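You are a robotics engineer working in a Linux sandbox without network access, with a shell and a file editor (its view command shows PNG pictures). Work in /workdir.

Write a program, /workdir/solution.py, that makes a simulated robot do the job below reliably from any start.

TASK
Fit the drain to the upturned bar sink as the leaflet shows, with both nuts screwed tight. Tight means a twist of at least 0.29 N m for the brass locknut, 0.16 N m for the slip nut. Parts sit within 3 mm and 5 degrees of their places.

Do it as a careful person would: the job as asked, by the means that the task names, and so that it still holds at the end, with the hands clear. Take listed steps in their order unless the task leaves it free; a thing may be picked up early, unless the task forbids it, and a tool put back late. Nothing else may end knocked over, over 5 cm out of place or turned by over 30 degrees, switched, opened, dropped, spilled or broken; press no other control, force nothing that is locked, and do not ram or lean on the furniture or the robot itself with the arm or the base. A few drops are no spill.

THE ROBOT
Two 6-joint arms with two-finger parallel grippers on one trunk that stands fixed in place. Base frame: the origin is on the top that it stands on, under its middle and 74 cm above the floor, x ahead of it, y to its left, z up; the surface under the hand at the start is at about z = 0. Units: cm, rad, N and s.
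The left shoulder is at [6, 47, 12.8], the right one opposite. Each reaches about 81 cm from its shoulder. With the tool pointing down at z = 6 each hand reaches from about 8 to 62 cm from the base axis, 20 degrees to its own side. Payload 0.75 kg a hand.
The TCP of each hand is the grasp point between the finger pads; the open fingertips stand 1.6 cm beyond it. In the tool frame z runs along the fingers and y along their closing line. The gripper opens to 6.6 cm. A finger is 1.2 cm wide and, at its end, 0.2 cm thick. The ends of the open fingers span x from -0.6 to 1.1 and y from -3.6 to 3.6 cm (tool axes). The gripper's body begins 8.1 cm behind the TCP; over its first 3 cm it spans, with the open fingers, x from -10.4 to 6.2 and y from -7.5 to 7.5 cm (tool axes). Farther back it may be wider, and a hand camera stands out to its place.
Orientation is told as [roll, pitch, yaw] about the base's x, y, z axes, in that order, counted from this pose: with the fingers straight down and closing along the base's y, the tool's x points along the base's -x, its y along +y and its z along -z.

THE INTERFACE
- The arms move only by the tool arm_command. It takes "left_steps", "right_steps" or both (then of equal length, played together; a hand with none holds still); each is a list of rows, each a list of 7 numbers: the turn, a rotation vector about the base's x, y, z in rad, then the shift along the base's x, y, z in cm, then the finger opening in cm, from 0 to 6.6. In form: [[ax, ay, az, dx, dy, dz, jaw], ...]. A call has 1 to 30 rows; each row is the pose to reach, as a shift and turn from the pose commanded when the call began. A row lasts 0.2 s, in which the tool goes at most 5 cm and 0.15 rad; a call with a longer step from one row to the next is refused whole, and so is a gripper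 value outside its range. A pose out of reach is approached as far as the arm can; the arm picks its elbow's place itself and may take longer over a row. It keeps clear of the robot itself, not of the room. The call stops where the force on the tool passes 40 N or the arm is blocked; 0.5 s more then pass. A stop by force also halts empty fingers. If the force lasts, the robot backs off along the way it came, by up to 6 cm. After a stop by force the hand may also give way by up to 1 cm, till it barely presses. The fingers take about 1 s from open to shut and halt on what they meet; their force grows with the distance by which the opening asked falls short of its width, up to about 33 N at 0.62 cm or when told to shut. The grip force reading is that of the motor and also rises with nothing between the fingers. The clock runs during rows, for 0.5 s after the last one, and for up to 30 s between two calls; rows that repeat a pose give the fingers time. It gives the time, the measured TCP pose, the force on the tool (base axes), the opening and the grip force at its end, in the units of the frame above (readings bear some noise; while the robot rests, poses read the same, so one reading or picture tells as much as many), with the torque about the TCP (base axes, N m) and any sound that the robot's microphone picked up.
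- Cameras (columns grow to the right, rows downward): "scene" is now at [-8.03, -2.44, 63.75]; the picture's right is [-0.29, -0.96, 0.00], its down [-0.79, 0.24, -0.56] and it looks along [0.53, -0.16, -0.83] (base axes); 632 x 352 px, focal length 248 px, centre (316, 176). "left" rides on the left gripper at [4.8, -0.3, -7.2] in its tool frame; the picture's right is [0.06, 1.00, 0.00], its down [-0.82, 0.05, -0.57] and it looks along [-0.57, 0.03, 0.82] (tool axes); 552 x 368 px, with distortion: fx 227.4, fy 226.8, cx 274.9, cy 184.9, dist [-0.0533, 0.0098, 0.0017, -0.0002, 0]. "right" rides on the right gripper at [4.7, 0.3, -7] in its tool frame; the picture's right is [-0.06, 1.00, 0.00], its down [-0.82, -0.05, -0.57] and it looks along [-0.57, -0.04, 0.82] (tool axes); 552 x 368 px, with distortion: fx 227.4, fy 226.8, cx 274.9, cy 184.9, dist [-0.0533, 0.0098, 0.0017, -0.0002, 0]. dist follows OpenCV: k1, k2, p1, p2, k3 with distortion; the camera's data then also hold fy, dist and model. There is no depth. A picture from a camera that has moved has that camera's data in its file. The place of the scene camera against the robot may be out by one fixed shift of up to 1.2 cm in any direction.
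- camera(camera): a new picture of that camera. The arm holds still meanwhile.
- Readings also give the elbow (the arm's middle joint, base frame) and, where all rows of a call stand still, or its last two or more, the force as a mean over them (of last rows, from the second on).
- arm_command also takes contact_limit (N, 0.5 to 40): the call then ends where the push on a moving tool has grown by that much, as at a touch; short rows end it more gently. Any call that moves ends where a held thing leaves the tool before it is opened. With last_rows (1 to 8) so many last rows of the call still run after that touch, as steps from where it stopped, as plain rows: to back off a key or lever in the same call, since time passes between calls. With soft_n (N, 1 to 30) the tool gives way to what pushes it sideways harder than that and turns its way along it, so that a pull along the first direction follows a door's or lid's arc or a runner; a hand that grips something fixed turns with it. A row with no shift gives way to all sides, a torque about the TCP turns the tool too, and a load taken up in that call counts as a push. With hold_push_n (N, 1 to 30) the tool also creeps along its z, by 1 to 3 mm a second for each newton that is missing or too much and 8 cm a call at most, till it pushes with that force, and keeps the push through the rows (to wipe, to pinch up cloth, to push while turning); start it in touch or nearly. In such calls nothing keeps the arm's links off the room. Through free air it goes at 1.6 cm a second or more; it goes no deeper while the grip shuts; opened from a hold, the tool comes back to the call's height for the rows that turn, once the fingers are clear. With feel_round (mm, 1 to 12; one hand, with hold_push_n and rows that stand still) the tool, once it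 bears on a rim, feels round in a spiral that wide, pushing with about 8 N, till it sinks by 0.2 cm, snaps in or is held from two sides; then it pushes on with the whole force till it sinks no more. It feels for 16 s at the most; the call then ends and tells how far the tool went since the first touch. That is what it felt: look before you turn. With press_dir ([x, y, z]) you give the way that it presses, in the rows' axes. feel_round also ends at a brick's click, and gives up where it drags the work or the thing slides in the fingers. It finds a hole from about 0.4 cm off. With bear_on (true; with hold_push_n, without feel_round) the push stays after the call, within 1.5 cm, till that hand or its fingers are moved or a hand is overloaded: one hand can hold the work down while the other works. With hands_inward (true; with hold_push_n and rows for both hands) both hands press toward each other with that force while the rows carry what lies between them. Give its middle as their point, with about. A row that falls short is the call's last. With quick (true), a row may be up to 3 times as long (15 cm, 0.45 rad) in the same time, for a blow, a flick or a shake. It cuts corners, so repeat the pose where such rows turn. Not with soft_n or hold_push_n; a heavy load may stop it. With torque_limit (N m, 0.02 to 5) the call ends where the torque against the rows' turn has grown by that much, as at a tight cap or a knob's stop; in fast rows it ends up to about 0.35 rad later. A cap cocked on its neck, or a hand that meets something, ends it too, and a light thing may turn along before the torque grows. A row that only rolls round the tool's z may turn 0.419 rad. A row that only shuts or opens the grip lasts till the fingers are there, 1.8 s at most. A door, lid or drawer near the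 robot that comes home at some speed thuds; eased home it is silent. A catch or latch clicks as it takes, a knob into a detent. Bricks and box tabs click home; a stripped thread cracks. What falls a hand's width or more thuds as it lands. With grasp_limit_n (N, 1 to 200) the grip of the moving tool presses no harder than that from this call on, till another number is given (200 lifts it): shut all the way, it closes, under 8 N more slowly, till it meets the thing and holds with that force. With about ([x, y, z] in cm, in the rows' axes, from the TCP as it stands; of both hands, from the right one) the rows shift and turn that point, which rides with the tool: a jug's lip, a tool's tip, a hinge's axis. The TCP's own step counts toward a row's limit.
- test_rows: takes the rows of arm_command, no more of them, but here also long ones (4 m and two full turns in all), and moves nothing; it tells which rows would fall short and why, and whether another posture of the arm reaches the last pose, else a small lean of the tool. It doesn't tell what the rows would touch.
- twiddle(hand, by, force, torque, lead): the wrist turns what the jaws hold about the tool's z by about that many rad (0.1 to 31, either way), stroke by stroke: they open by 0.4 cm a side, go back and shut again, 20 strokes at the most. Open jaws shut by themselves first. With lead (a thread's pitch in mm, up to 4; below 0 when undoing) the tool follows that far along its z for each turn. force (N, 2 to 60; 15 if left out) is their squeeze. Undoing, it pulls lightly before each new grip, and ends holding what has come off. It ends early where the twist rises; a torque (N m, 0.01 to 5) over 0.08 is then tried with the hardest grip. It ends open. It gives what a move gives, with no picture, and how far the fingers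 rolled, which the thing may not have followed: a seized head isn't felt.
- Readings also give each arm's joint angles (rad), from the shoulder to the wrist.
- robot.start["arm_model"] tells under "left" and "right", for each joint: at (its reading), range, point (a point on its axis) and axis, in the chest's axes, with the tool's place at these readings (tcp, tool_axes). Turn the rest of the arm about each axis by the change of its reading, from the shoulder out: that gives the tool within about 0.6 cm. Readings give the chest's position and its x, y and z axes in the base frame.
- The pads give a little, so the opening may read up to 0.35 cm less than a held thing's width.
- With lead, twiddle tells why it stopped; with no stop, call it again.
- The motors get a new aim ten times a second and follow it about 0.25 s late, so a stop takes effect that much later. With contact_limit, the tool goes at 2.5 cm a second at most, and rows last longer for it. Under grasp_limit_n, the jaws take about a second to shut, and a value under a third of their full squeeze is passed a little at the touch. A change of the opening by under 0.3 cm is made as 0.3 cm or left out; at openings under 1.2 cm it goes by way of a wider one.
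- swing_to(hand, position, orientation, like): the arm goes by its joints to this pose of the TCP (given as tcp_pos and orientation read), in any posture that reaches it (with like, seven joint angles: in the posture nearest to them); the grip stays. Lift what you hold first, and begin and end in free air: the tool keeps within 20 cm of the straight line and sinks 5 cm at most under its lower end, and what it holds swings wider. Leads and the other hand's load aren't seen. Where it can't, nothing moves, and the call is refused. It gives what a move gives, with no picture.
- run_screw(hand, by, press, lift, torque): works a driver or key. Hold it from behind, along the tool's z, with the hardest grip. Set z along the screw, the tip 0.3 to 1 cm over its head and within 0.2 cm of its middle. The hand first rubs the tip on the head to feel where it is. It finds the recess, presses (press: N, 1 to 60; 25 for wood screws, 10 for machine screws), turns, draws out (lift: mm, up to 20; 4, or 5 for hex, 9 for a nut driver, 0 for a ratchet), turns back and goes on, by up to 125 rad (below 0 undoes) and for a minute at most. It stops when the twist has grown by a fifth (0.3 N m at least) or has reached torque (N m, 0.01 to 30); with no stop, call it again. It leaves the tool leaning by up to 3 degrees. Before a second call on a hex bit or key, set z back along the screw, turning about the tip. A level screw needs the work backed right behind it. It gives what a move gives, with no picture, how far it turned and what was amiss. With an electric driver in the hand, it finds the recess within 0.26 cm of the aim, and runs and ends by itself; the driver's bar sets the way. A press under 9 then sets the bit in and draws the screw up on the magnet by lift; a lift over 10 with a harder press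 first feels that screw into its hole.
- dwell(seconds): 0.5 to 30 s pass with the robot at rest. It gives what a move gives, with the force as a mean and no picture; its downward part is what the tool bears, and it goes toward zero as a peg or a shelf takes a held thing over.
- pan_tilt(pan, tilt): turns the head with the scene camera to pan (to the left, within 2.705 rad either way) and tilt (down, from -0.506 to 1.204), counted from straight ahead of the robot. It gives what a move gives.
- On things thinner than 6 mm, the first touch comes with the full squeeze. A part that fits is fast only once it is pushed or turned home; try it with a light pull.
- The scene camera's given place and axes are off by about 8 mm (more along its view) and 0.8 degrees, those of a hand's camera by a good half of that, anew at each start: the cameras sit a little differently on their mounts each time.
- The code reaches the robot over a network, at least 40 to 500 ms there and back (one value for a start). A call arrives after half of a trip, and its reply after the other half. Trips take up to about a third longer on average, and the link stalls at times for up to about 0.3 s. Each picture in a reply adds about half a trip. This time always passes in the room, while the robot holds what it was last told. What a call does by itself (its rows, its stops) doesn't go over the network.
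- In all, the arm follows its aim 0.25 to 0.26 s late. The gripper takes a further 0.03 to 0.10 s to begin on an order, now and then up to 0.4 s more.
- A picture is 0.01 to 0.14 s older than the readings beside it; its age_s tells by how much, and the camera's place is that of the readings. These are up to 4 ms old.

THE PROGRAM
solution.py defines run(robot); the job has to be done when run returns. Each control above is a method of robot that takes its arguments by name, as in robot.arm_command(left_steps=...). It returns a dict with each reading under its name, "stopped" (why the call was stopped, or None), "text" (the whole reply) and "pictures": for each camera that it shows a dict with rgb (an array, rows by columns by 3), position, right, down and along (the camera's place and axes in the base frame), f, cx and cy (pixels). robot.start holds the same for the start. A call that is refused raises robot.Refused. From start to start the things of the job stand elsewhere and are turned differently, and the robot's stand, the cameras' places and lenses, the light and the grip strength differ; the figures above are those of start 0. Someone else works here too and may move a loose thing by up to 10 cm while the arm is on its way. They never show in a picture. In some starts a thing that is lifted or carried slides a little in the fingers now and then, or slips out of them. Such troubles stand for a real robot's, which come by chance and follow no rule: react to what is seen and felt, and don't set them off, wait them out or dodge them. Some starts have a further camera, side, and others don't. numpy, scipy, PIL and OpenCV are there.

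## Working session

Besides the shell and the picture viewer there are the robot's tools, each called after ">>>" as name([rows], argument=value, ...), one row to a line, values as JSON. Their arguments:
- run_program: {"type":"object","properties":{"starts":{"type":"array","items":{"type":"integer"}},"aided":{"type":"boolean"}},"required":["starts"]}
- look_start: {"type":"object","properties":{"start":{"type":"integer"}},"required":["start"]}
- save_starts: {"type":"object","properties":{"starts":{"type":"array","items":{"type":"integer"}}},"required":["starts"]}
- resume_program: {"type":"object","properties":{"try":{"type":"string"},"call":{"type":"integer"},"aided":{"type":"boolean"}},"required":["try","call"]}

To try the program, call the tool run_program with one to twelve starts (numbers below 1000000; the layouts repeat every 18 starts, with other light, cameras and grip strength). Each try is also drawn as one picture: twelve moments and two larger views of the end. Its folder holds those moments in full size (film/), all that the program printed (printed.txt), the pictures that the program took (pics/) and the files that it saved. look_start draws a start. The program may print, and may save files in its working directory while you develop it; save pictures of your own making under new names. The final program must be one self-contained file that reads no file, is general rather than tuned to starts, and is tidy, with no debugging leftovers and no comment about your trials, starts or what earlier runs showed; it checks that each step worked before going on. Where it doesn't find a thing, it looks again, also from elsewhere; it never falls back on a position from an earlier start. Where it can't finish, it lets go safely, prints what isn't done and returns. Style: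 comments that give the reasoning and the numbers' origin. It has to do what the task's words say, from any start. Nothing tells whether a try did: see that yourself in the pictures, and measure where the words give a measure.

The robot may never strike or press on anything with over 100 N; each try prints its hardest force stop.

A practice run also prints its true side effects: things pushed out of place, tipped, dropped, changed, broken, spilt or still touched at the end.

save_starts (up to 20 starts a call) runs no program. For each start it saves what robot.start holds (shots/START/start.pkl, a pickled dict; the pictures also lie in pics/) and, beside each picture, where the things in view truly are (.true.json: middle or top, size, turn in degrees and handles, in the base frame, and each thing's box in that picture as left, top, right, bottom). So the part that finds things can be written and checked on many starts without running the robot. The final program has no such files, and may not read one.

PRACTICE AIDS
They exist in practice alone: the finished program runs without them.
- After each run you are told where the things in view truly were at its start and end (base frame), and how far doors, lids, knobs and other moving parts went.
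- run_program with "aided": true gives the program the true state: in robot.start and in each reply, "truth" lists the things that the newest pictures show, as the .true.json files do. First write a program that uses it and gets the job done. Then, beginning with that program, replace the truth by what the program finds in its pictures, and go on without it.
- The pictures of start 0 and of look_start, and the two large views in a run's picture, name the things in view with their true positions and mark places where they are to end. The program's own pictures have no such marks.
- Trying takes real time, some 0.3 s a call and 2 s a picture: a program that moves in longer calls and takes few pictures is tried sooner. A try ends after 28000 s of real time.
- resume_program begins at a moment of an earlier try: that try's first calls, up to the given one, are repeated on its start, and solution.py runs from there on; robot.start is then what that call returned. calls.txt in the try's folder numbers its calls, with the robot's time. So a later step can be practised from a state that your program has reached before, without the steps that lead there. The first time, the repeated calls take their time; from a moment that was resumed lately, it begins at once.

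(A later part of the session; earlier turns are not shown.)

```bash
cd /workdir; wc -l src/*.py dev/hooks.py dev/r1.py; cat dev/mk.sh; cat dev/r1.py; cat src/a_arm.py
```

```text
  313 src/a_arm.py
  476 src/b_see.py
  156 src/c_world.py
  190 src/d_room.py
  235 src/e_cell.py
  354 src/f_job.py
   67 dev/hooks.py
    4 dev/r1.py
 1795 total
#!/bin/bash
cd /workdir; cat src/[a-f]_*.py dev/hooks.py $1 > solution.py; python3 -c "import ast;ast.parse(open('solution.py').read())"
def run(robot):
    job=begin(robot)
    job.prepare(); report(job); save(job,'0')
    work(job)
"""Fit the drain to the upturned bar sink, in the order that the leaflet shows.

The arms' readings are degrees and centimetres off, and the fits leave about a
millimetre.  So every picture of the hand cameras serves two ends: it finds the
parts, which are all bodies of revolution of known outline, and it calibrates
the arm that took it.  Units: cm, rad, N.  Poses are 4 x 4 matrices.
"""
from collections import Counter

import cv2
import numpy as np
from scipy.linalg import block_diag
from scipy.spatial.transform import Rotation

X, Y, Z = np.eye(3)


class Trouble(Exception):
    """A step that cannot be finished; the text says why."""


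class Mishap(Trouble):
    """A step that went wrong in a way that another go may put right."""


# --------------------------------------------------------------------- poses

def spin(vector):
    return cv2.Rodrigues(np.asarray(vector, float))[0]


def spin_of(matrix):
    return Rotation.from_matrix(matrix).as_rotvec()


def pose(turn=np.eye(3), place=(0, 0, 0)):
    result = np.eye(4)
    result[:3, :3], result[:3, 3] = turn, place
    return result


def moved(start, shift):
    return pose(start[:3, :3], start[:3, 3] + shift)


def inverse(frame):
    return pose(frame[:3, :3].T, -frame[:3, :3].T @ frame[:3, 3])


def carry(frame, points):
    return np.asarray(points) @ frame[:3, :3].T + frame[:3, 3]


def between(first, last, share):
    turn = spin(share * spin_of(last[:3, :3] @ first[:3, :3].T))
    return pose(turn @ first[:3, :3], first[:3, 3] + share * (last[:3, 3] - first[:3, 3]))


def length(vector):
    return np.linalg.norm(vector, axis=-1)


def tilt(frame):
    return np.arccos(np.clip(frame[2, 2], -1, 1))


def heading(azimuth, lean=0.0):
    """Tool axes with the fingers down, leaning towards the azimuth about their closing line."""
    return spin(Z * azimuth) @ spin(Y * (np.pi - lean))


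# ----------------------------------------------------------------------- arm

OPEN = 6.6
# Links and joint ranges as robot.start["arm_model"] has them, with the arm straight up.
LINKS = np.array([[0, 0, 0], [5.95, 0, 30], [0, 0, 30], [0, 0, 0], [0, 0, 0], [0, 0, 19.98]])
JOINT_AXES = np.array([Z, Y, Y, Z, Y, Z])
LOWEST = np.array([-3.05, -1.81, 0.22, -3.05, -1.83, -3.05])
HIGHEST = np.array([3.05, 1.22, 3.10, 3.05, 2.19, 3.05])
# A joint comes to rest anywhere within this band of its aim (dry friction, rad) ...
FRICTION = np.array([7, 14, 13, 3, 6, 7]) * 1e-3
# ... and the band's middle hangs below the aim by this much per cm of the weight's lever.
SAG = np.array([0, 0.33, 0.33, 0.5, 0.5, 0]) * 1e-3
# A joint's miss below this shifts the tool by about half a millimetre, and is let be.
NEAR_ENOUGH = np.array([1, 1.5, 2, 3, 3, 3]) * 1e-3
# What is unknown about an arm, with its likely size.
OFFSET, FLEX, STAND, TIP, CAM_TURN, CAM_SHIFT = (
    slice(0, 6), slice(6, 12), slice(12, 15), slice(15, 18), slice(18, 21), slice(21, 24))
DOUBT = np.r_[0.02, 0.03, 0.03, 0.05, 0.05, 0.05,  1e-7, 1e-4, 1e-4, 3e-4, 3e-4, 1e-7,
              [0.7] * 3, 0.005, 0.005, 1e-6, [0.007] * 3, [0.45] * 3]


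class Arm:
    """One arm: its calibration, and moves that are given as true poses of the TCP."""

    def __init__(self, robot, side):
        self.robot, self.side = robot, side
        self.shoulder = np.array([6, 47 if side == "left" else -47, 12.8])
        self.error = np.zeros(len(DOUBT))
        self.jaw = OPEN
        self.drag = np.array([-FRICTION, FRICTION])
        self.table_tone = (0.25, 0.25, 4.6)
        self.reply = robot.start
        self.told_mounts = [inverse(self.read_pose()) @ told_pose(robot.start["pictures"][side])]
        self.aim, self.sure = self.aim_for(self.angles), False

    def chain(self, angles):
        """The tool's pose at these angles, and each joint's place and axis."""
        turn, place, places, axes = np.eye(3), self.shoulder, [], []
        for angle, axis, link in zip(angles, JOINT_AXES, LINKS):
            places.append(place)
            axes.append(turn @ axis)
            turn = turn @ spin(axis * angle)
            place = place + turn @ link
        return pose(turn, place), np.array(places), np.array(axes)

    def unchain(self, tool):
        """The angles for a pose, elbow up; beyond reach the arm comes out straight."""
        wrist = carry(tool, -LINKS[5]) - self.shoulder
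        upper, fore = length(LINKS[1]), length(LINKS[2])
        crank = np.arctan2(LINKS[1, 0], LINKS[1, 2])
        bend = np.arccos(np.clip((wrist @ wrist - upper**2 - fore**2) / (2 * upper * fore), -1, 1))
        swing = np.arctan2(wrist[1], wrist[0])
        lift = np.arctan2(length(wrist[:2]), wrist[2]) - crank - np.arctan2(
            fore * np.sin(bend), upper + fore * np.cos(bend))
        rest = (spin(Z * swing) @ spin(Y * (lift + bend + crank))).T @ tool[:3, :3]
        return np.array([swing, lift, bend + crank, np.arctan2(rest[1, 2], rest[0, 2]),
                         np.arccos(np.clip(rest[2, 2], -1, 1)), np.arctan2(rest[2, 1], -rest[2, 0])])

    def levers(self, angles):
        """The weight's lever about each joint: the hand, and half as much at the elbow."""
        tool, places, axes = self.chain(angles)
        result = (np.cross(Z, carry(tool, -14 * Z) - places) * axes).sum(1)
        result[1] += 0.5 * np.cross(Z, places[2] - places[1]) @ axes[1]
        return result

    def stand(self):
        return pose(spin(self.error[TIP]), self.shoulder + self.error[STAND]) @ pose(place=-self.shoulder)

    def true_angles(self, angles):
        return angles + self.error[OFFSET] + self.error[FLEX] * self.levers(angles)

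    def tool_at(self, angles):
        return self.stand() @ self.chain(self.true_angles(angles))[0]

    def angles_for(self, tool):
        """What the joints read when the tool truly has this pose."""
        angles = self.unchain(inverse(self.stand()) @ tool) - self.error[OFFSET]
        return angles - self.error[FLEX] * self.levers(angles)

    def ease(self, tool):
        """How freely the arm moves at a pose: the elbow's bend (rad), or less near a joint's end.

        A straight wrist, or one over the shoulder, counts as an end too: joints whirl there.
        So does an upper arm that leans out sideways past the arm's own foot: a wall may be there.
        """
        true = self.unchain(inverse(self.stand()) @ tool)
        angles = true - self.error[OFFSET]
        wrist = length((carry(tool, -LINKS[5]) - self.shoulder)[:2])
        outward = LINKS[1, 2] * np.sin(true[1]) * np.sin(true[0]) * np.sign(self.shoulder[1])
        return min(min(true[2], angles[2]) - LOWEST[2], 2.5 * (HIGHEST - angles).min(), 1.5 * (angles[4] - 0.1),
                   2.5 * np.delete(angles - LOWEST, 2).min(), wrist / 10 - 0.7, 1 - outward / 10)

    @property
    def mount(self):
        return remount(self.told_mounts[0], np.r_[self.error[CAM_TURN], self.error[CAM_SHIFT]])

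    def reading(self, name):
        return np.array(self.reply[f"{self.side}_{name}"], float)

    def read_pose(self):
        turn = Rotation.from_euler("xyz", self.reading("orientation")).as_matrix()
        return pose(turn @ heading(0), self.reading("tcp_pos"))

    @property
    def angles(self):
        return self.unchain(self.read_pose())

    @property
    def tool(self):
        return self.tool_at(self.angles)

    def aim_for(self, angles):
        return self.chain(angles - SAG * self.levers(angles))[0]

    def find_aim(self):
        """Rows count from the commanded pose, which no reading gives, and which a stop shifts.

        In free air, come to it from both sides: friction's misses cancel in the mean.
        """
        middle, swing, rests = self.aimed, 3 * FRICTION * [1, 1, -1, 1, 1, 1], []
        for sense in (1, -1):
            if not self.play([middle + sense * share * swing for share in (0.5, 1, 1, 0.6, 0.25, 0)]):
                return
            rests.append(self.angles)
        note("aim", self.side, (np.mean(rests, 0) - middle) * 1e3, (rests[0] - rests[1]) * 500, self.drag.mean(0) * 1e3)
        self.aim, self.sure = self.aim_for(np.mean(rests, 0)), True
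        self.drag -= self.drag.mean(0)

    def rows(self, path):
        return [[*map(float, spin_of(aim[:3, :3] @ self.aim[:3, :3].T)),
                 *map(float, aim[:3, 3] - self.aim[:3, 3]), float(self.jaw)]
                for aim in map(self.aim_for, path)]

    def play(self, path, finer=True, **options):
        """Run through joint angles, one set a row.  Tells whether the arm got through."""
        for first in range(0, len(path), 30):
            part = path[first:first + 30]
            try:
                self.reply = self.robot.arm_command(**{self.side + "_steps": self.rows(part)}, **options)
            except self.robot.Refused:
                if not finer:
                    raise
                rest = [self.aimed, *path[first:]]
                return self.play([a + (b - a) * k / 3 for a, b in zip(rest, rest[1:]) for k in (1, 2, 3)], False, **options)
            if self.reply["stopped"] or "out of reach" in self.reply["text"]:
                # The robot then takes the pose that it has reached for its command.
                self.aim, self.sure = self.read_pose(), False
                return False
            self.aim = self.aim_for(part[-1])
        return True

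    @property
    def aimed(self):
        """The angles round which the arm rests under its present aim."""
        angles = self.unchain(self.aim)
        return angles + SAG * self.levers(angles + SAG * self.levers(angles))

    def line(self, first, last):
        """Joint angles on the way from pose to pose, finely spaced.

        Where the arm swings, the wrist goes in an arc round the shoulder, since a straight line
        past it would throw the elbow out; it rolls the way round that its range allows.
        """
        change = self.angles_for(last) - self.angles_for(first)
        yaw, shares = change[0] - change[5], np.linspace(0, 1, 25)
        unrolled = pose(spin(-Z * yaw) @ last[:3, :3], last[:3, 3])
        tools = [between(first, unrolled, share) for share in shares]
        tools = [pose(spin(Z * yaw * share) @ tool[:3, :3], tool[:3, 3]) for tool, share in zip(tools, shares)]
        if abs(yaw) + abs(change[0]) > 0.3:
            wrists = [(carry(tool, -LINKS[5]) - self.shoulder) * [1, 1, 0] for tool in tools]
            growth = length(wrists[-1]) / length(wrists[0]) - 1
            swing = np.arctan2(*wrists[-1][1::-1]) - np.arctan2(*wrists[0][1::-1])
            tools = [moved(tool, spin(Z * swing * share) @ wrists[0] * (1 + growth * share) - wrist)
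                     for tool, wrist, share in zip(tools, wrists, shares)]
        return [self.angles_for(tool) for tool in tools]

    def go(self, *stops, stride=3.5):
        """Go through poses in free air, in rows that start and end gently and keep a row's limits."""
        stops = (self.tool_at(self.aimed),) + stops
        path = []
        for first, last in zip(stops, stops[1:]):
            fine = np.array(self.line(first, last))
            tools = [self.chain(angles)[0] for angles in fine]
            rows = np.cumsum([0] + [max(length(b[:3, 3] - a[:3, 3]) / stride, 1e-4,
                                        length(spin_of(b[:3, :3] @ a[:3, :3].T)) / 0.125) for a, b in zip(tools, tools[1:])])
            speed = np.r_[0.35, 0.7, np.ones(max(int(rows[-1]) - 1, 0)), 0.7, 0.35] if rows[-1] > 0.5 else [1]
            if rows[-1] > 0.01:
                marks = rows[-1] * np.cumsum(speed) / np.sum(speed)
                path += list(np.transpose([np.interp(marks, rows, joint) for joint in fine.T]))
        return self.play(path)

    def nudge(self, tool, stride=0.6):
        """Go straight to a pose close by, with each joint's aim ahead by what its friction swallows."""
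        now, first = self.angles, self.tool
        way = self.angles_for(tool) - now
        lag, sense, forward = self.aimed - now, np.sign(way), (way > 0).astype(int)
        drag = sense * self.drag[forward, range(6)]
        # A joint that is still behind keeps its lead, so it is pushed harder with each go, within a bound.
        lead = sense * np.clip(sense * lag, drag - 0.15 * FRICTION, drag + 1.5 * FRICTION)
        count = 1 + int(np.ceil(max(length(tool[:3, 3] - first[:3, 3]) / stride, np.abs(way).max() / 0.1)))
        moving = np.abs(way) > NEAR_ENOUGH
        through = self.play([np.where(moving, self.angles_for(between(first, tool, share)) + lead, now + lag)
                             for share in np.arange(1, count + 1) / count])
        slid = moving & (sense * (self.angles - now) > np.maximum(3e-3, 0.6 * np.abs(way)))
        if through:
            met = sense * np.clip(sense * (self.aimed - self.angles), -0.5 * FRICTION, 2.5 * FRICTION)
            self.drag[forward, range(6)] += 0.5 * slid * (met - sense * drag)
        return through

    def settle(self, tool, sideways=0.07, upward=0.15, goes=6):
        """Nudge until the TCP is at a pose within these cm.  Gives what it still misses by."""
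        for _ in range(goes):
            miss = self.tool[:3, 3] - tool[:3, 3]
            turn = length(spin_of(self.tool[:3, :3] @ tool[:3, :3].T))
            if length(miss[:2]) < sideways and abs(miss[2]) < upward and turn < 0.015 or not self.nudge(tool):
                break
        return self.tool[:3, 3] - tool[:3, 3]

    def centred(self, tool):
        """The angles to aim at so that friction leaves the arm nearest to a pose, whichever way it comes."""
        return self.angles_for(tool) + self.drag.mean(0)

    def set_jaw(self, opening, force=200):
        """Open or shut the fingers where the hand stands.  Gives the opening that they reach."""
        self.jaw = opening
        self.reply = self.robot.arm_command(**{self.side + "_steps": [[0] * 6 + [float(opening)]] * 2},
                                            grasp_limit_n=force)
        return float(self.reading("opening"))


def squared_up(frame):
    left, _, right = np.linalg.svd(frame[:3, :3])
    return pose(left @ right, frame[:3, 3])


def told_pose(picture):
    """Where the robot believes the camera of a picture to be."""
    return squared_up(pose(np.c_[picture["right"], picture["down"], picture["along"]], picture["position"]))


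def remount(mount, change):
    return pose(spin(change[:3]) @ mount[:3, :3], mount[:3, 3] + change[3:])
```

```bash
cd /workdir; cat src/b_see.py
```

```text
# -------------------------------------------------------------------- shapes

class Shape:
    """A body of revolution: its outline as (radius, height), counter-clockwise.

    rims and walls name the corners and the sides (by their first corner) that
    show as edges; rest is the height of what it lies on when laid out; topple is
    the tilt at which it can come to lie after a fall, on its side or against something.
    """
    CELL = 0.02

    def __init__(self, name, outline, rims, walls=(), colour=None, rest=0.0, topple=0.25):
        self.name, self.rims, self.walls, self.colour = name, rims, walls, colour
        self.rest, self.topple, self.outline = rest, topple, np.array(outline, float)
        self.hull = np.vstack([revolve(corner, np.arange(16) * np.pi / 8) for corner in self.outline])
        self.radius, self.top = self.outline.max(0)
        self.floor = self.outline[:, 1].min() - 0.1
        self.middle = Z * np.mean(self.outline[list(rims), 1])
        cells = np.round((self.outline - [0, self.floor]) / self.CELL).astype(np.int32)
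        section = np.zeros(cells.max(0)[::-1] + 6, np.uint8)
        cv2.fillPoly(section, [cells], 1)
        self.section = cv2.erode(section, np.ones((3, 3), np.uint8)) > 0
        self.sides = np.roll(self.outline, -1, 0) - self.outline
        self.least_quality = 0.62 if colour else 0.45

    def stances(self):
        """The poses in which the shape may lie on the table, round the origin: upright, or toppled to any side."""
        turn = spin(Y * self.topple)
        toppled = pose(turn, -turn @ self.middle * [1, 1, 0] - Z * (self.hull @ turn[2]).min())
        sides = np.arange(0, 2 * np.pi, np.pi / (8 if self.topple > 1 else 4))
        return [pose(place=Z * height) for height in {0, self.rest}] + [pose(spin(Z * side)) @ toppled for side in sides]

    def shows(self, points, eye):
        """Which points (in the shape's own axes) the body leaves open to the eye."""
        ways = (eye - points) / length(eye - points)[:, None]
        # Only rays through the ball round the body are followed, from where they may enter it.
        centre, ball = Z * (self.top + self.floor) / 2, np.hypot(self.radius, (self.top - self.floor) / 2)
        nearest = ((centre - points) * ways).sum(1)
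        near = (length(points + nearest[:, None] * ways - centre) < ball) & (nearest > -ball)
        steps = np.r_[np.arange(0.05, 1, 0.05), np.arange(1, 2 * ball, max(0.12, ball / 50))]
        steps = np.minimum(np.maximum(nearest - ball, 0)[near, None] + steps, length(eye - points)[near, None])
        probes = points[near, None] + steps[..., None] * ways[near, None]
        rows = np.clip((probes[..., 2] - self.floor) / self.CELL + 0.5, 0, self.section.shape[0] - 1)
        columns = np.minimum(length(probes[..., :2]) / self.CELL + 0.5, self.section.shape[1] - 1)
        shown = np.ones(len(points), bool)
        shown[near] = ~self.section[rows.astype(int), columns.astype(int)].any(1)
        return shown

    def edges(self, eye, focal, spacing=3.0):
        """Points on the edges that the eye sees, about spacing pixels apart, and their tangents."""
        pixel = length(eye - self.middle) / focal
        points, tangents = [], []
        for k in self.rims:
            count = int(np.clip(2 * np.pi * self.outline[k, 0] / (spacing * pixel), 14, 110))
            around = np.arange(count) * 2 * np.pi / count
            rim, tangent = revolve(self.outline[k], around), revolve((1, 0), around + np.pi / 2)
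            across = np.cross(eye - rim, tangent)
            faces = [revolve(self.sides[j], around) for j in (k - 1, k)]
            widths = np.array([(face * across).sum(1) / length(across) for face in faces])
            # A crease next to a face under 3 pixels wide melts into the edge beyond that face.
            clear = (widths[0] * widths[1] < 0) | (np.abs(widths).min(0) > 3 * pixel)
            points.append(rim[clear])
            tangents.append(tangent[clear])
        for k in self.walls:
            corner, side = self.outline[k], self.sides[k]
            cosine = (corner[0] + side[0] * (eye[2] - corner[1]) / side[1]) / max(length(eye[:2]), 1e-6)
            if abs(cosine) < 1:
                count = int(np.clip(length(side) * length(eye[:2]) / length(eye) / (spacing * pixel), 1, 30))
                along = corner + side * ((np.arange(count) + 0.5) / count)[:, None]
                for sign in (-1, 1):
                    around = np.full(count, np.arctan2(eye[1], eye[0]) + sign * np.arccos(cosine))
                    points.append(revolve(along.T, around))
                    tangents.append(revolve(side / length(side), around))
        points, tangents = np.vstack(points), np.vstack(tangents)
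        shown = self.shows(points, eye)
        return points[shown], tangents[shown]

    def patches(self, eye):
        """Points on the faces that the eye sees, and just beside the body.  Inner walls lie in shade, and are left out."""
        around = np.arange(12) * np.pi / 6
        faces = np.vstack([revolve(corner + side * share, around) for corner, side in zip(self.outline, self.sides)
                           if length(side) > 0.3 and side[1] > -0.3
                           for share in ((0.5,) if length(side) < 3 else (0.2, 0.5, 0.8))])
        beside = [revolve((radius, 0), around) for radius in (self.radius + 0.7, self.outline[:, 0].min() - 0.7)]
        if self.top > 2 * self.radius:
            flanks = np.arctan2(eye[1], eye[0]) + np.array([-1, 1]) * np.pi / 2
            beside += [revolve((self.radius + 0.7, height), flanks) for height in np.arange(1, self.top)]
        beside = np.vstack(beside)
        return faces[self.shows(faces, eye)], beside[self.shows(beside, eye)]


def revolve(point, around):
    radius, height = point
    return np.stack([radius * np.cos(around), radius * np.sin(around), height + 0 * around], 1)


# Outlines measured from close pictures.  The strainer's heights count from its top.
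GASKET = Shape("rubber gasket", [(4.4, 0), (5.6, 0), (5.6, 0.4), (4.4, 0.4)], range(4), colour="black", rest=1.6)
RING = Shape("friction ring", [(4.4, 0), (5.6, 0), (5.6, 0.2), (4.4, 0.2)], range(4), colour="red", rest=1.6)
CUP = Shape("pressure cup", [(4.5, 0), (5.5, 0), (5.5, 0.27), (4.75, 0.27), (4.75, 2.07), (2.85, 3.9), (2.85, 5.2),
                             (2.45, 5.2), (2.45, 3.87), (4.5, 1.8)], (1, 2, 4, 5, 6, 7, 8), (3, 4, 5), "steel")
LOCKNUT = Shape("locknut", [(2.5, 0), (2.95, 0), (2.95, 1.1), (2.5, 1.1)], range(4), (1,), "brass")
WASHER = Shape("sealing washer", [(1.18, 0), (1.45, 0), (1.55, 0.7), (2.05, 0.7), (2.05, 0.95), (1.55, 0.95),
                                  (1.42, 1.65), (1.18, 1.65)], (0, 3, 4, 6, 7), colour="blue", topple=0.8)
TAILPIECE = Shape("tailpiece", [(1.6, 0), (2.05, 0), (2.05, 0.2), (1.9, 0.2), (1.89, 7.78), (1.75, 8), (1.58, 8)],
                  (0, 1, 4, 6), (3,), "white", topple=1.59)
SLIP_NUT = Shape("slip nut", [(2.2, 0), (2.6, 0), (2.51, 1.6), (1.96, 1.6), (1.96, 1.3), (2.2, 1.3)], range(4),
                 colour="white")
STRAINER = Shape("strainer", [(0, -8.8), (4.25, -8.8), (4.23, -6.94), (4.16, -6.55), (2.32, -4.88), (2.35, -1.87),
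                              (2.1, -1.57), (2.09, -0.17), (2.01, 0), (1.66, 0), (1.65, -1.77), (0, -1.77)],
                 (2, 3, 4, 8, 9), (1, 4, 6), rest=19.96)
# The bowl is square; as something that hides other things, a drum of its mean width will do.
BOWL = Shape("sink", [(0, -20), (12, -20), (11, -8.9), (0, -8.9)], (2,))
PARTS = (GASKET, RING, CUP, LOCKNUT, WASHER, TAILPIECE, SLIP_NUT)


# ------------------------------------------------------------------ pictures

# Straight edges of one finger's outline, in tool axes with y counted from the jaw's
# half opening; the side on which the finger lies; how many points to try on each.
FINGER_EDGES = (((0.872, 0.012, 1.616), (0.152, 0.004, 1.610), -1, 6),
                ((-0.048, -0.010, 1.767), (-2.230, 0.590, -4.307), -1, 30),
                ((0.924, 0.277, 1.422), (1.738, 2.011, -2.609), 1, 20),
                ((1.765, 0.797, -5.125), (0.695, 0.762, -5.129), 1, 12),
                ((1.068, 0.585, -4.323), (1.791, 0.618, -5.086), -1, 8))
FINGER_OUTLINE = np.array([(-2.6, 0.68, -5.3), (-1.3, 0.34, -1.8), (0, 0, 1.62), (0.95, 0, 1.62), (0.95, 0.22, 1.62),
                           (1.85, 2.1, -2.8)])


def sample(image, pixels, how=cv2.INTER_LINEAR):
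    flat = np.reshape(pixels, (-1, 2)).astype(np.float32)
    values = [cv2.remap(image, flat[None, k:k + 30000], None, how, borderMode=cv2.BORDER_CONSTANT)[0]
              for k in range(0, len(flat), 30000)]
    return np.concatenate(values or [[]]).reshape(pixels.shape[:-1] + image.shape[2:])


def peak(values, index):
    """How far a parabola through a sampled peak puts it beside its sample."""
    rows = np.arange(len(index))
    before, at, after = values[rows, index - 1], values[rows, index], values[rows, index + 1]
    return np.clip(0.5 * (before - after) / np.minimum(before - 2 * at + after, -1e-6), -0.5, 0.5)


def ramp(values, low, high):
    return np.clip((values - low) / (high - low), 0, 1)


class View:
    """One picture of a hand's camera."""

    def __init__(self, arm, picture):
        self.arm, self.sightings, self.blockers = arm, {}, []
        arm.told_mounts.append(inverse(arm.read_pose()) @ told_pose(picture))
        self.angles = arm.unchain(told_pose(picture) @ inverse(squared_up(np.mean(arm.told_mounts, 0))))
        self.opening = float(arm.reading("opening"))
        self.focal = np.array([picture["f"], picture.get("fy", picture["f"])])
        self.centre = np.array([picture["cx"], picture["cy"]])
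        self.dist = picture.get("dist", np.zeros(5))
        self.image = cv2.GaussianBlur(picture["rgb"].astype(np.float32), (0, 0), 0.6)

    @property
    def camera(self):
        return self.arm.tool_at(self.angles) @ self.arm.mount

    def project(self, points):
        """Pixels of points in camera axes; far beside the picture for what the lens cannot see."""
        depth = np.maximum(points[..., 2], 1e-3)
        x, y = points[..., 0] / depth, points[..., 1] / depth
        square = np.minimum(x * x + y * y, 4)
        k1, k2, p1, p2, k3 = self.dist
        bulge = 1 + square * (k1 + square * (k2 + square * k3))
        warp = np.stack([2 * p1 * x * y + p2 * (square + 2 * x * x), p1 * (square + 2 * y * y) + 2 * p2 * x * y], -1)
        flat = np.stack([x, y], -1) * bulge[..., None] + warp * (square < 4)[..., None]
        return np.clip(flat * self.focal + self.centre, -5000, 5000)

    def normals(self, points, tangents):
        along = self.project(points + 0.02 * tangents) - self.project(points)
        return along[..., ::-1] * [1, -1] / (length(along)[..., None] + 1e-9)

    def prepare(self):
        """Blank out the fingers, and work out the edges' direction at every pixel."""
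        height, width = self.image.shape[:2]
        free = np.ones((height, width), np.uint8)
        for sign in (-1, 1):
            outline = (FINGER_OUTLINE + Y * self.opening / 2) * [1, sign, 1]
            pixels = self.project(carry(inverse(self.arm.mount), outline))
            border = self.centre[0] + sign * 2 * width
            corners = [(border, pixels[-1, 1]), (border, 2 * height), (pixels[0, 0], 2 * height)]
            cv2.fillPoly(free, [np.round(np.vstack([pixels, corners])).astype(np.int32)], 0)
        self.free = cv2.erode(free, np.ones((9, 9), np.uint8), borderValue=0).astype(np.float32)
        across, down = (cv2.Sobel(self.image, cv2.CV_32F, *way) / 8 for way in ((1, 0), (0, 1)))
        xx, yy, xy = ((a * b).mean(2) for a, b in ((across, across), (down, down), (across, down)))
        # Twice the gradient's angle, so that dark on light and light on dark count alike;
        # its length fades under some 3 grey levels a pixel, which is the grain's size.
        self.grain = np.dstack([xx - yy, 2 * xy]) / (xx + yy + 9)[..., None] * self.free[..., None]
        self.colours = self.judge_colours()

    def forget(self):
        """Keep the sightings, and free the memory of the picture."""
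        self.image = self.free = self.grain = self.colours = None

    def edge_score(self, pixels, normals):
        """For each row of pixels: how well edges with these normals run there, from 0 to about 1."""
        doubled = np.stack([normals[..., 0]**2 - normals[..., 1]**2, 2 * normals[..., 0] * normals[..., 1]], -1)
        seen = sample(self.free, pixels).sum(-1)
        return (sample(self.grain, pixels) * doubled).sum((-1, -2)) / np.maximum(seen, 0.55 * pixels.shape[-2])

    def in_sight(self, points, but=None):
        """Which points (camera axes) neither the fingers nor the known things hide."""
        shown = sample(self.free, self.project(points)) > 0.99
        for shape, frame in self.blockers:
            if shape is not but:
                own = inverse(frame)
                shown[shown] = shape.shows(carry(own, points[shown]), own[:3, 3])
        return shown

    def template(self, shape, guess, spacing=3.0):
        """The edge points and tangents of a shape that should show (camera axes), and their share of all."""
        points, tangents = shape.edges(inverse(guess)[:3, 3], self.focal[0], spacing)
        shown = self.in_sight(carry(guess, points), shape)
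        return carry(guess, points[shown]), tangents[shown] @ guess[:3, :3].T, shown.mean()

    def best_shift(self, shape, guess, shifts):
        """The shift (camera axes) that lays a shape's outline best on the edges.  Gives the pose and its score."""
        points, tangents, _ = self.template(shape, guess, 4.5)
        if len(points) < 8:
            return guess, 0.0
        scores = self.edge_score(self.project(points + shifts[:, None]), self.normals(points, tangents))
        return moved(guess, shifts[scores.argmax()]), scores.max()

    def slide(self, shape, guess, sideways, deep):
        """The best place for a shape within so many cm across and along the line of sight."""
        middle = carry(guess, shape.middle)
        sight = middle / length(middle)
        right = np.cross(Y, sight) / length(np.cross(Y, sight))
        # Steps that shift the outline by 1.5 pixels, sideways or by its change of size.
        step = 1.5 * length(middle) / self.focal[0]
        across, along = steps_within(sideways, step), steps_within(deep, step * length(middle) / shape.radius)
        return self.best_shift(shape, guess, lattice(across, across, along) @ [right, np.cross(sight, right), sight])

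    def find_edges(self, pixels, normals, reach):
        """Along each normal, the nearest strong edge: its distance and strength (0: none)."""
        steps = np.arange(-reach - 1.5, reach + 1.6, 0.5)
        beside = normals[:, ::-1] * [1, -1]
        lines = pixels[:, None] + steps[:, None] * normals[:, None]
        profile = np.mean([sample(self.image, lines + side * beside[:, None], cv2.INTER_CUBIC)
                           for side in (-1.2, 0, 1.2)], 0)
        slope = length(profile[:, 2:] - profile[:, :-2]) / np.sqrt(3)
        inner = slope[:, 1:-1]
        merit = ((inner >= slope[:, :-2]) & (inner > slope[:, 2:]) & (inner > 1.8)) * np.sqrt(inner) \
            * np.exp(-(steps[2:-2] / reach)**2)
        best = merit.argmax(1) + 1
        return steps[best + 1] + 0.5 * peak(slope, best), slope[np.arange(len(best)), best] * (merit.max(1) > 0)

    def fit(self, shape, guess, tilt_doubt=0.04, shift_doubt=2 * np.eye(3)):
        """Draw a shape's outline onto the picture's edges.  Gives a Sighting, or None.

        The doubts tell how far the guess may be off: about the shape's x and y, and along three directions.
        """
        found = guess
        prior = np.linalg.inv(block_diag(shift_doubt @ shift_doubt.T, np.eye(2) * np.square(tilt_doubt)))
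        for reach in (3.5, 2.5, 2, 1.5):
            points, tangents, share = self.template(shape, found)
            if len(points) < 16 or share < 0.15:
                return None
            own, pixels, normals = carry(inverse(found), points), self.project(points), self.normals(points, tangents)
            distance, strength = self.find_edges(pixels, normals, reach)
            aims = (pixels * normals).sum(1) + distance

            def misses(frame):
                return (self.project(carry(frame, own)) * normals).sum(1) - aims
            for _ in range(3):
                miss = misses(found)
                slopes = np.stack([misses(nudged(found, shape, step)) - miss for step in 1e-4 * np.eye(5)], 1) / 1e-4
                # Neighbouring points share their errors, so each counts as if 0.8 pixels off.
                weights = np.minimum(strength / 10, 1) / (1 + (3 * miss / reach)**2) / 0.8**2
                firmness = slopes.T @ (slopes * weights[:, None]) + prior
                pull = slopes.T @ (weights * miss) + prior @ difference(guess, found, shape)
                found = nudged(found, shape, -np.linalg.solve(firmness, pull))
        quality = np.mean((np.abs(miss) < 0.8) & (strength > 0))
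        return Sighting(shape, found, np.linalg.inv(firmness), quality, share, self.focal[0])

    def find(self, shape, guess, reach, tilt_doubt=0.04):
        """A shape within so many cm of a guess, if its outline is there, and its colour too where that is faint."""
        if reach > length(carry(guess, shape.middle)) / self.focal[0]:
            guess = self.slide(shape, guess, reach, reach)[0]
        sighting = self.fit(shape, guess, tilt_doubt)
        if sighting is None or sighting.quality < shape.least_quality:
            return None
        if shape.colour and sighting.quality < 0.85:
            body = carry(sighting.frame, shape.patches(inverse(sighting.frame)[:3, 3])[0])
            body = body[self.in_sight(body, shape)]
            if len(body) and sample(self.colours[shape.colour], self.project(body)).mean() < 0.15:
                return None
        return sighting

    def find_tipped(self, shape, guess, reach):
        """As find, for a shape that may also have tipped by up to some 25 degrees."""
        found = [self.find(shape, guess, reach, 0.12)]
        if not found[0] or found[0].quality < 0.75:
            tips = [revolve((size, 0), np.arange(count) * 2 * np.pi / count) for size, count in ((0.13, 6), (0.3, 10))]
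            slid = [self.slide(shape, nudged(guess, shape, np.r_[0, 0, 0, tip[:2]]), reach, reach) for tip in np.vstack(tips)]
            found += [self.find(shape, each, 0, 0.12) for each, _ in sorted(slid, key=lambda each: -each[1])[:4]]
        return max(filter(None, found), key=lambda sighting: sighting.quality, default=None)

    def find_held(self, shape, held):
        """A part between the jaws, which mostly slides along the pads or swivels about their closing line."""
        to_camera = inverse(self.arm.mount)
        guess, own = to_camera @ held, to_camera[:3, :3]
        shifts = lattice(steps_within(1.2, 0.08), 0, steps_within(1.2, 0.08)) @ own.T

        def fitted(start):
            return self.fit(shape, start, (0.02, 0.025), own * [0.5, 0.06, 0.5])

        def credit(sighting):
            # Of two outlines that fit about as well, the one that has moved less is the likelier.
            return sighting.quality - 0.07 * stray(guess, sighting.frame, shape) if sighting else 0
        best = fitted(guess)
        for swivel in (0, 0.12, -0.12, 0.25, -0.25):
            start = self.best_shift(shape, nudged(guess, shape, np.r_[0, 0, 0, 0, swivel]), shifts)[0]
            best = max(best, fitted(start), key=credit)
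            if credit(best) > 0.65:
                break
        if credit(best) < 0.5:
            best = max(best, self.find_tipped(shape, guess, 1.6), key=credit)
        return best if best and best.quality > 0.45 and best.share > 0.22 else None

    def judge_colours(self):
        """How much each pixel is like each part's colour, judged against the table's own."""
        logs = np.log(cv2.GaussianBlur(self.image, (0, 0), 0.5) + 8)
        tones = np.dstack([logs[..., 0] - logs[..., 1], logs[..., 1] - logs[..., 2], logs[..., 1]])
        red, yellow, _ = tones.transpose(2, 0, 1)
        brown = (self.free > 0) & (np.abs(red - 0.3) < 0.16) & (np.abs(yellow - 0.25) < 0.2)
        if brown.mean() > 0.15:
            self.arm.table_tone = np.median(tones[brown], 0)
        red, yellow, light = (tones - self.arm.table_tone).transpose(2, 0, 1)
        plain = ramp(red, -0.1, -0.18) * ramp(red, -0.6, -0.45) * ramp(yellow, 0.15, 0.0)
        # Polished brass turns nearly white where it mirrors a lamp.
        glare = np.maximum(ramp(light, 0.3, 0.5) * ramp(yellow, -0.25, -0.15), ramp(self.image[..., 0], 200, 235))
        brass = np.maximum(ramp(yellow, 0.15, 0.4) * ramp(red, 0.35, 0.2), 0.7 * glare)
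        return {"red": ramp(red, 0.12, 0.28), "blue": ramp(red + yellow, -0.75, -1.1), "brass": brass, "steel": plain,
                "white": plain * ramp(light, -0.2, 0.15), "black": ramp(light, -0.15, -0.35) * ramp(red, -0.03, -0.1),
                "table": ramp(light, 0.35, 0.15) * ramp(np.hypot(red, yellow), 0.18, 0.1)}

    def search(self, shape, places, stance):
        """Try a shape in one stance at all these places on the table.  Gives the likeliest Sightings."""
        to_camera = inverse(self.camera)
        eye, middles = self.camera[:3, 3], places + carry(stance, shape.middle)
        places = places[(sample(self.free, self.project(carry(to_camera, middles))) > 0) & (length(middles - eye) < 70)]
        away = length((eye - places)[:, :2])
        turns = Rotation.from_rotvec(np.arctan2(*(eye - places)[:, 1::-1].T)[:, None] * Z).as_matrix()
        scores = np.zeros(len(places))
        # Should the light falsify its colour, it still stands out from the table; that counts for less.
        masks = np.dstack([self.colours[shape.colour or "steel"], 0.55 * (1 - self.colours["table"])]) * self.free[..., None]
        # Turned to face the camera, the shape looks the same from all places that are equally far from under it.
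        for band in np.unique(np.round(away / 4)):
            chosen = np.flatnonzero(np.round(away / 4) == band)
            own_eye = carry(inverse(stance), [4 * band + 0.1, 0, eye[2]])
            axes = (to_camera[:3, :3] @ turns[chosen]).transpose(0, 2, 1)

            def placed(points):
                return carry(stance, points) @ axes + carry(to_camera, places[chosen])[:, None]
            if shape.colour:
                body, beside = (sample(masks, self.project(placed(points))).sum(1) / max(len(points), 1)
                                for points in shape.patches(own_eye))
                scores[chosen] = (body - beside).max(1)
            else:
                points, tangents = shape.edges(own_eye, self.focal[0], 7)
                normals = self.normals(placed(points), tangents @ stance[:3, :3].T @ axes)
                scores[chosen] = self.edge_score(self.project(placed(points)), normals)
        results = []
        while len(places) and scores.max() > 0.25 and len(results) < 3:
            best = scores.argmax()
            guess = to_camera @ pose(turns[best], places[best]) @ stance
            guess, score = self.slide(shape, guess, 0.7, 0.06 * length(guess[:3, 3]))
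            sighting = self.fit(shape, guess, 0.15 if tilt(stance) else 0.04)
            if sighting:
                sighting.merit = score * sighting.quality * scores[best] * min(1, sighting.share / 0.55)
            results.append(sighting)
            scores[length(places - places[best]) < shape.radius] = 0
        return list(filter(None, results))


def steps_within(reach, step):
    count = min(int(np.ceil(reach / step)), 14)
    return np.linspace(-reach, reach, 2 * count + 1)


def lattice(*axes):
    return np.reshape(np.meshgrid(*axes), (len(axes), -1)).T


def nudged(frame, shape, step):
    """A shape's pose, shifted in the outer axes and tilted about its own middle."""
    turn = frame[:3, :3] @ spin([step[3], step[4], 0])
    return pose(turn, carry(frame, shape.middle) + step[:3] - turn @ shape.middle)


def difference(first, second, shape):
    """The step of nudged() that leads from one pose to another; a turn about the axis is no step."""
    axis = first[:3, :3].T @ second[:3, 2]
    return np.r_[carry(second, shape.middle) - carry(first, shape.middle), -axis[1], axis[0]]


def stray(first, second, shape):
    """How far a shape's points move from one pose to another, at the most."""
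    step = difference(first, second, shape)
    return length(step[:3]) + length(step[3:]) * max(shape.radius, shape.top / 2)


class Sighting:
    """A shape's pose in a camera's axes, and the covariance of the steps of nudged()."""

    def __init__(self, shape, frame, spread, quality, share, focal):
        self.shape, self.frame, self.quality, self.share = shape, frame, quality, share
        middle = carry(frame, shape.middle)
        pixel = length(middle) / focal
        # Blur and shine shift a whole outline by some 0.2 pixels, however many points it has.
        bias = 0.2 * pixel / shape.radius
        self.spread = spread + np.diag([(0.2 * pixel)**2] * 3 + [(2 * bias)**2] * 2)
        self.spread[:3, :3] += np.outer(middle, middle) * bias**2


def measure_mount(views):
    """The camera's true seat on the hand, from where the open fingers show.

    Gives the change from the told mount, and its covariance.
    """
    view = views[0]
    # The fingers are dark and stay put while all else changes, so the mean shows them alone.
    image = np.mean([each.image.max(2) for each in views], 0)
    points, tangents, signs = [], [], []
    for first, last, side, count in FINGER_EDGES:
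        for sign in (-1, 1):
            points.append((np.linspace(first, last, count) + Y * OPEN / 2) * [1, sign, 1])
            tangents += [np.subtract(last, first) * [1, sign, 1] / length(np.subtract(last, first))] * count
            signs += [side * sign] * count
    points, tangents, signs = np.vstack(points), np.array(tangents), np.array(signs)
    told = view.arm.told_mounts[0]

    def pixels_at(change):
        return view.project(carry(inverse(remount(told, change)), points))

    def normals_at(change):
        mount = remount(told, change)
        return signs[:, None] * view.normals(carry(inverse(mount), points), tangents @ mount[:3, :3])
    logs = np.log(image + 20)
    change = np.zeros(6)
    for reach, blur in ((1.4, 4.0), (0.25, 1.5)):
        soft = cv2.GaussianBlur(logs, (0, 0), blur)
        slope = np.dstack([cv2.Sobel(soft, cv2.CV_32F, 1, 0), cv2.Sobel(soft, cv2.CV_32F, 0, 1)]) * blur
        axis = np.linspace(-reach, reach, 21)
        shifts = change[3:] + lattice(axis, axis, axis)
        pixels = view.project((points - told[:3, 3] - shifts[:, None]) @ told[:3, :3])
        change[3:] = shifts[np.tanh((sample(slope, pixels) * normals_at(change)).sum(2)).sum(1).argmax()]
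    prior = np.diag(np.r_[DOUBT[CAM_TURN], DOUBT[CAM_SHIFT]]**-2)
    for reach in (6, 5, 4, 3, 2, 2):
        pixels, normals = pixels_at(change), normals_at(change)
        steps = np.arange(-reach - 1.5, reach + 1.6, 0.5)
        profile = sample(image, pixels[:, None] + steps[:, None] * normals[:, None], cv2.INTER_CUBIC)
        slope = profile[:, 2:] - profile[:, :-2]
        best = slope[:, 1:-1].argmax(1) + 1
        aims = (pixels * normals).sum(1) + steps[best + 1] + 0.5 * peak(slope, best)
        usable = (slope.max(1) > 3) & (np.abs(pixels - view.centre) < view.centre - 12).all(1)
        for _ in range(3):
            miss = (pixels_at(change) * normals).sum(1) - aims
            slopes = np.stack([(pixels_at(change + step) * normals).sum(1) - aims - miss
                               for step in 1e-5 * np.eye(6)], 1) / 1e-5
            weights = usable / (1 + (4 * miss / reach)**2)
            firmness = slopes.T @ (slopes * weights[:, None]) + prior
            change -= np.linalg.solve(firmness, slopes.T @ (weights * miss) + prior @ change)
    if np.sum(usable & (np.abs(miss) < 1)) < 50:
        raise Trouble(f"the {view.arm.side} camera does not show the fingers")
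    return change, np.linalg.inv(firmness) + np.diag([0.001] * 3 + [0.04, 0.02, 0.03])**2
```

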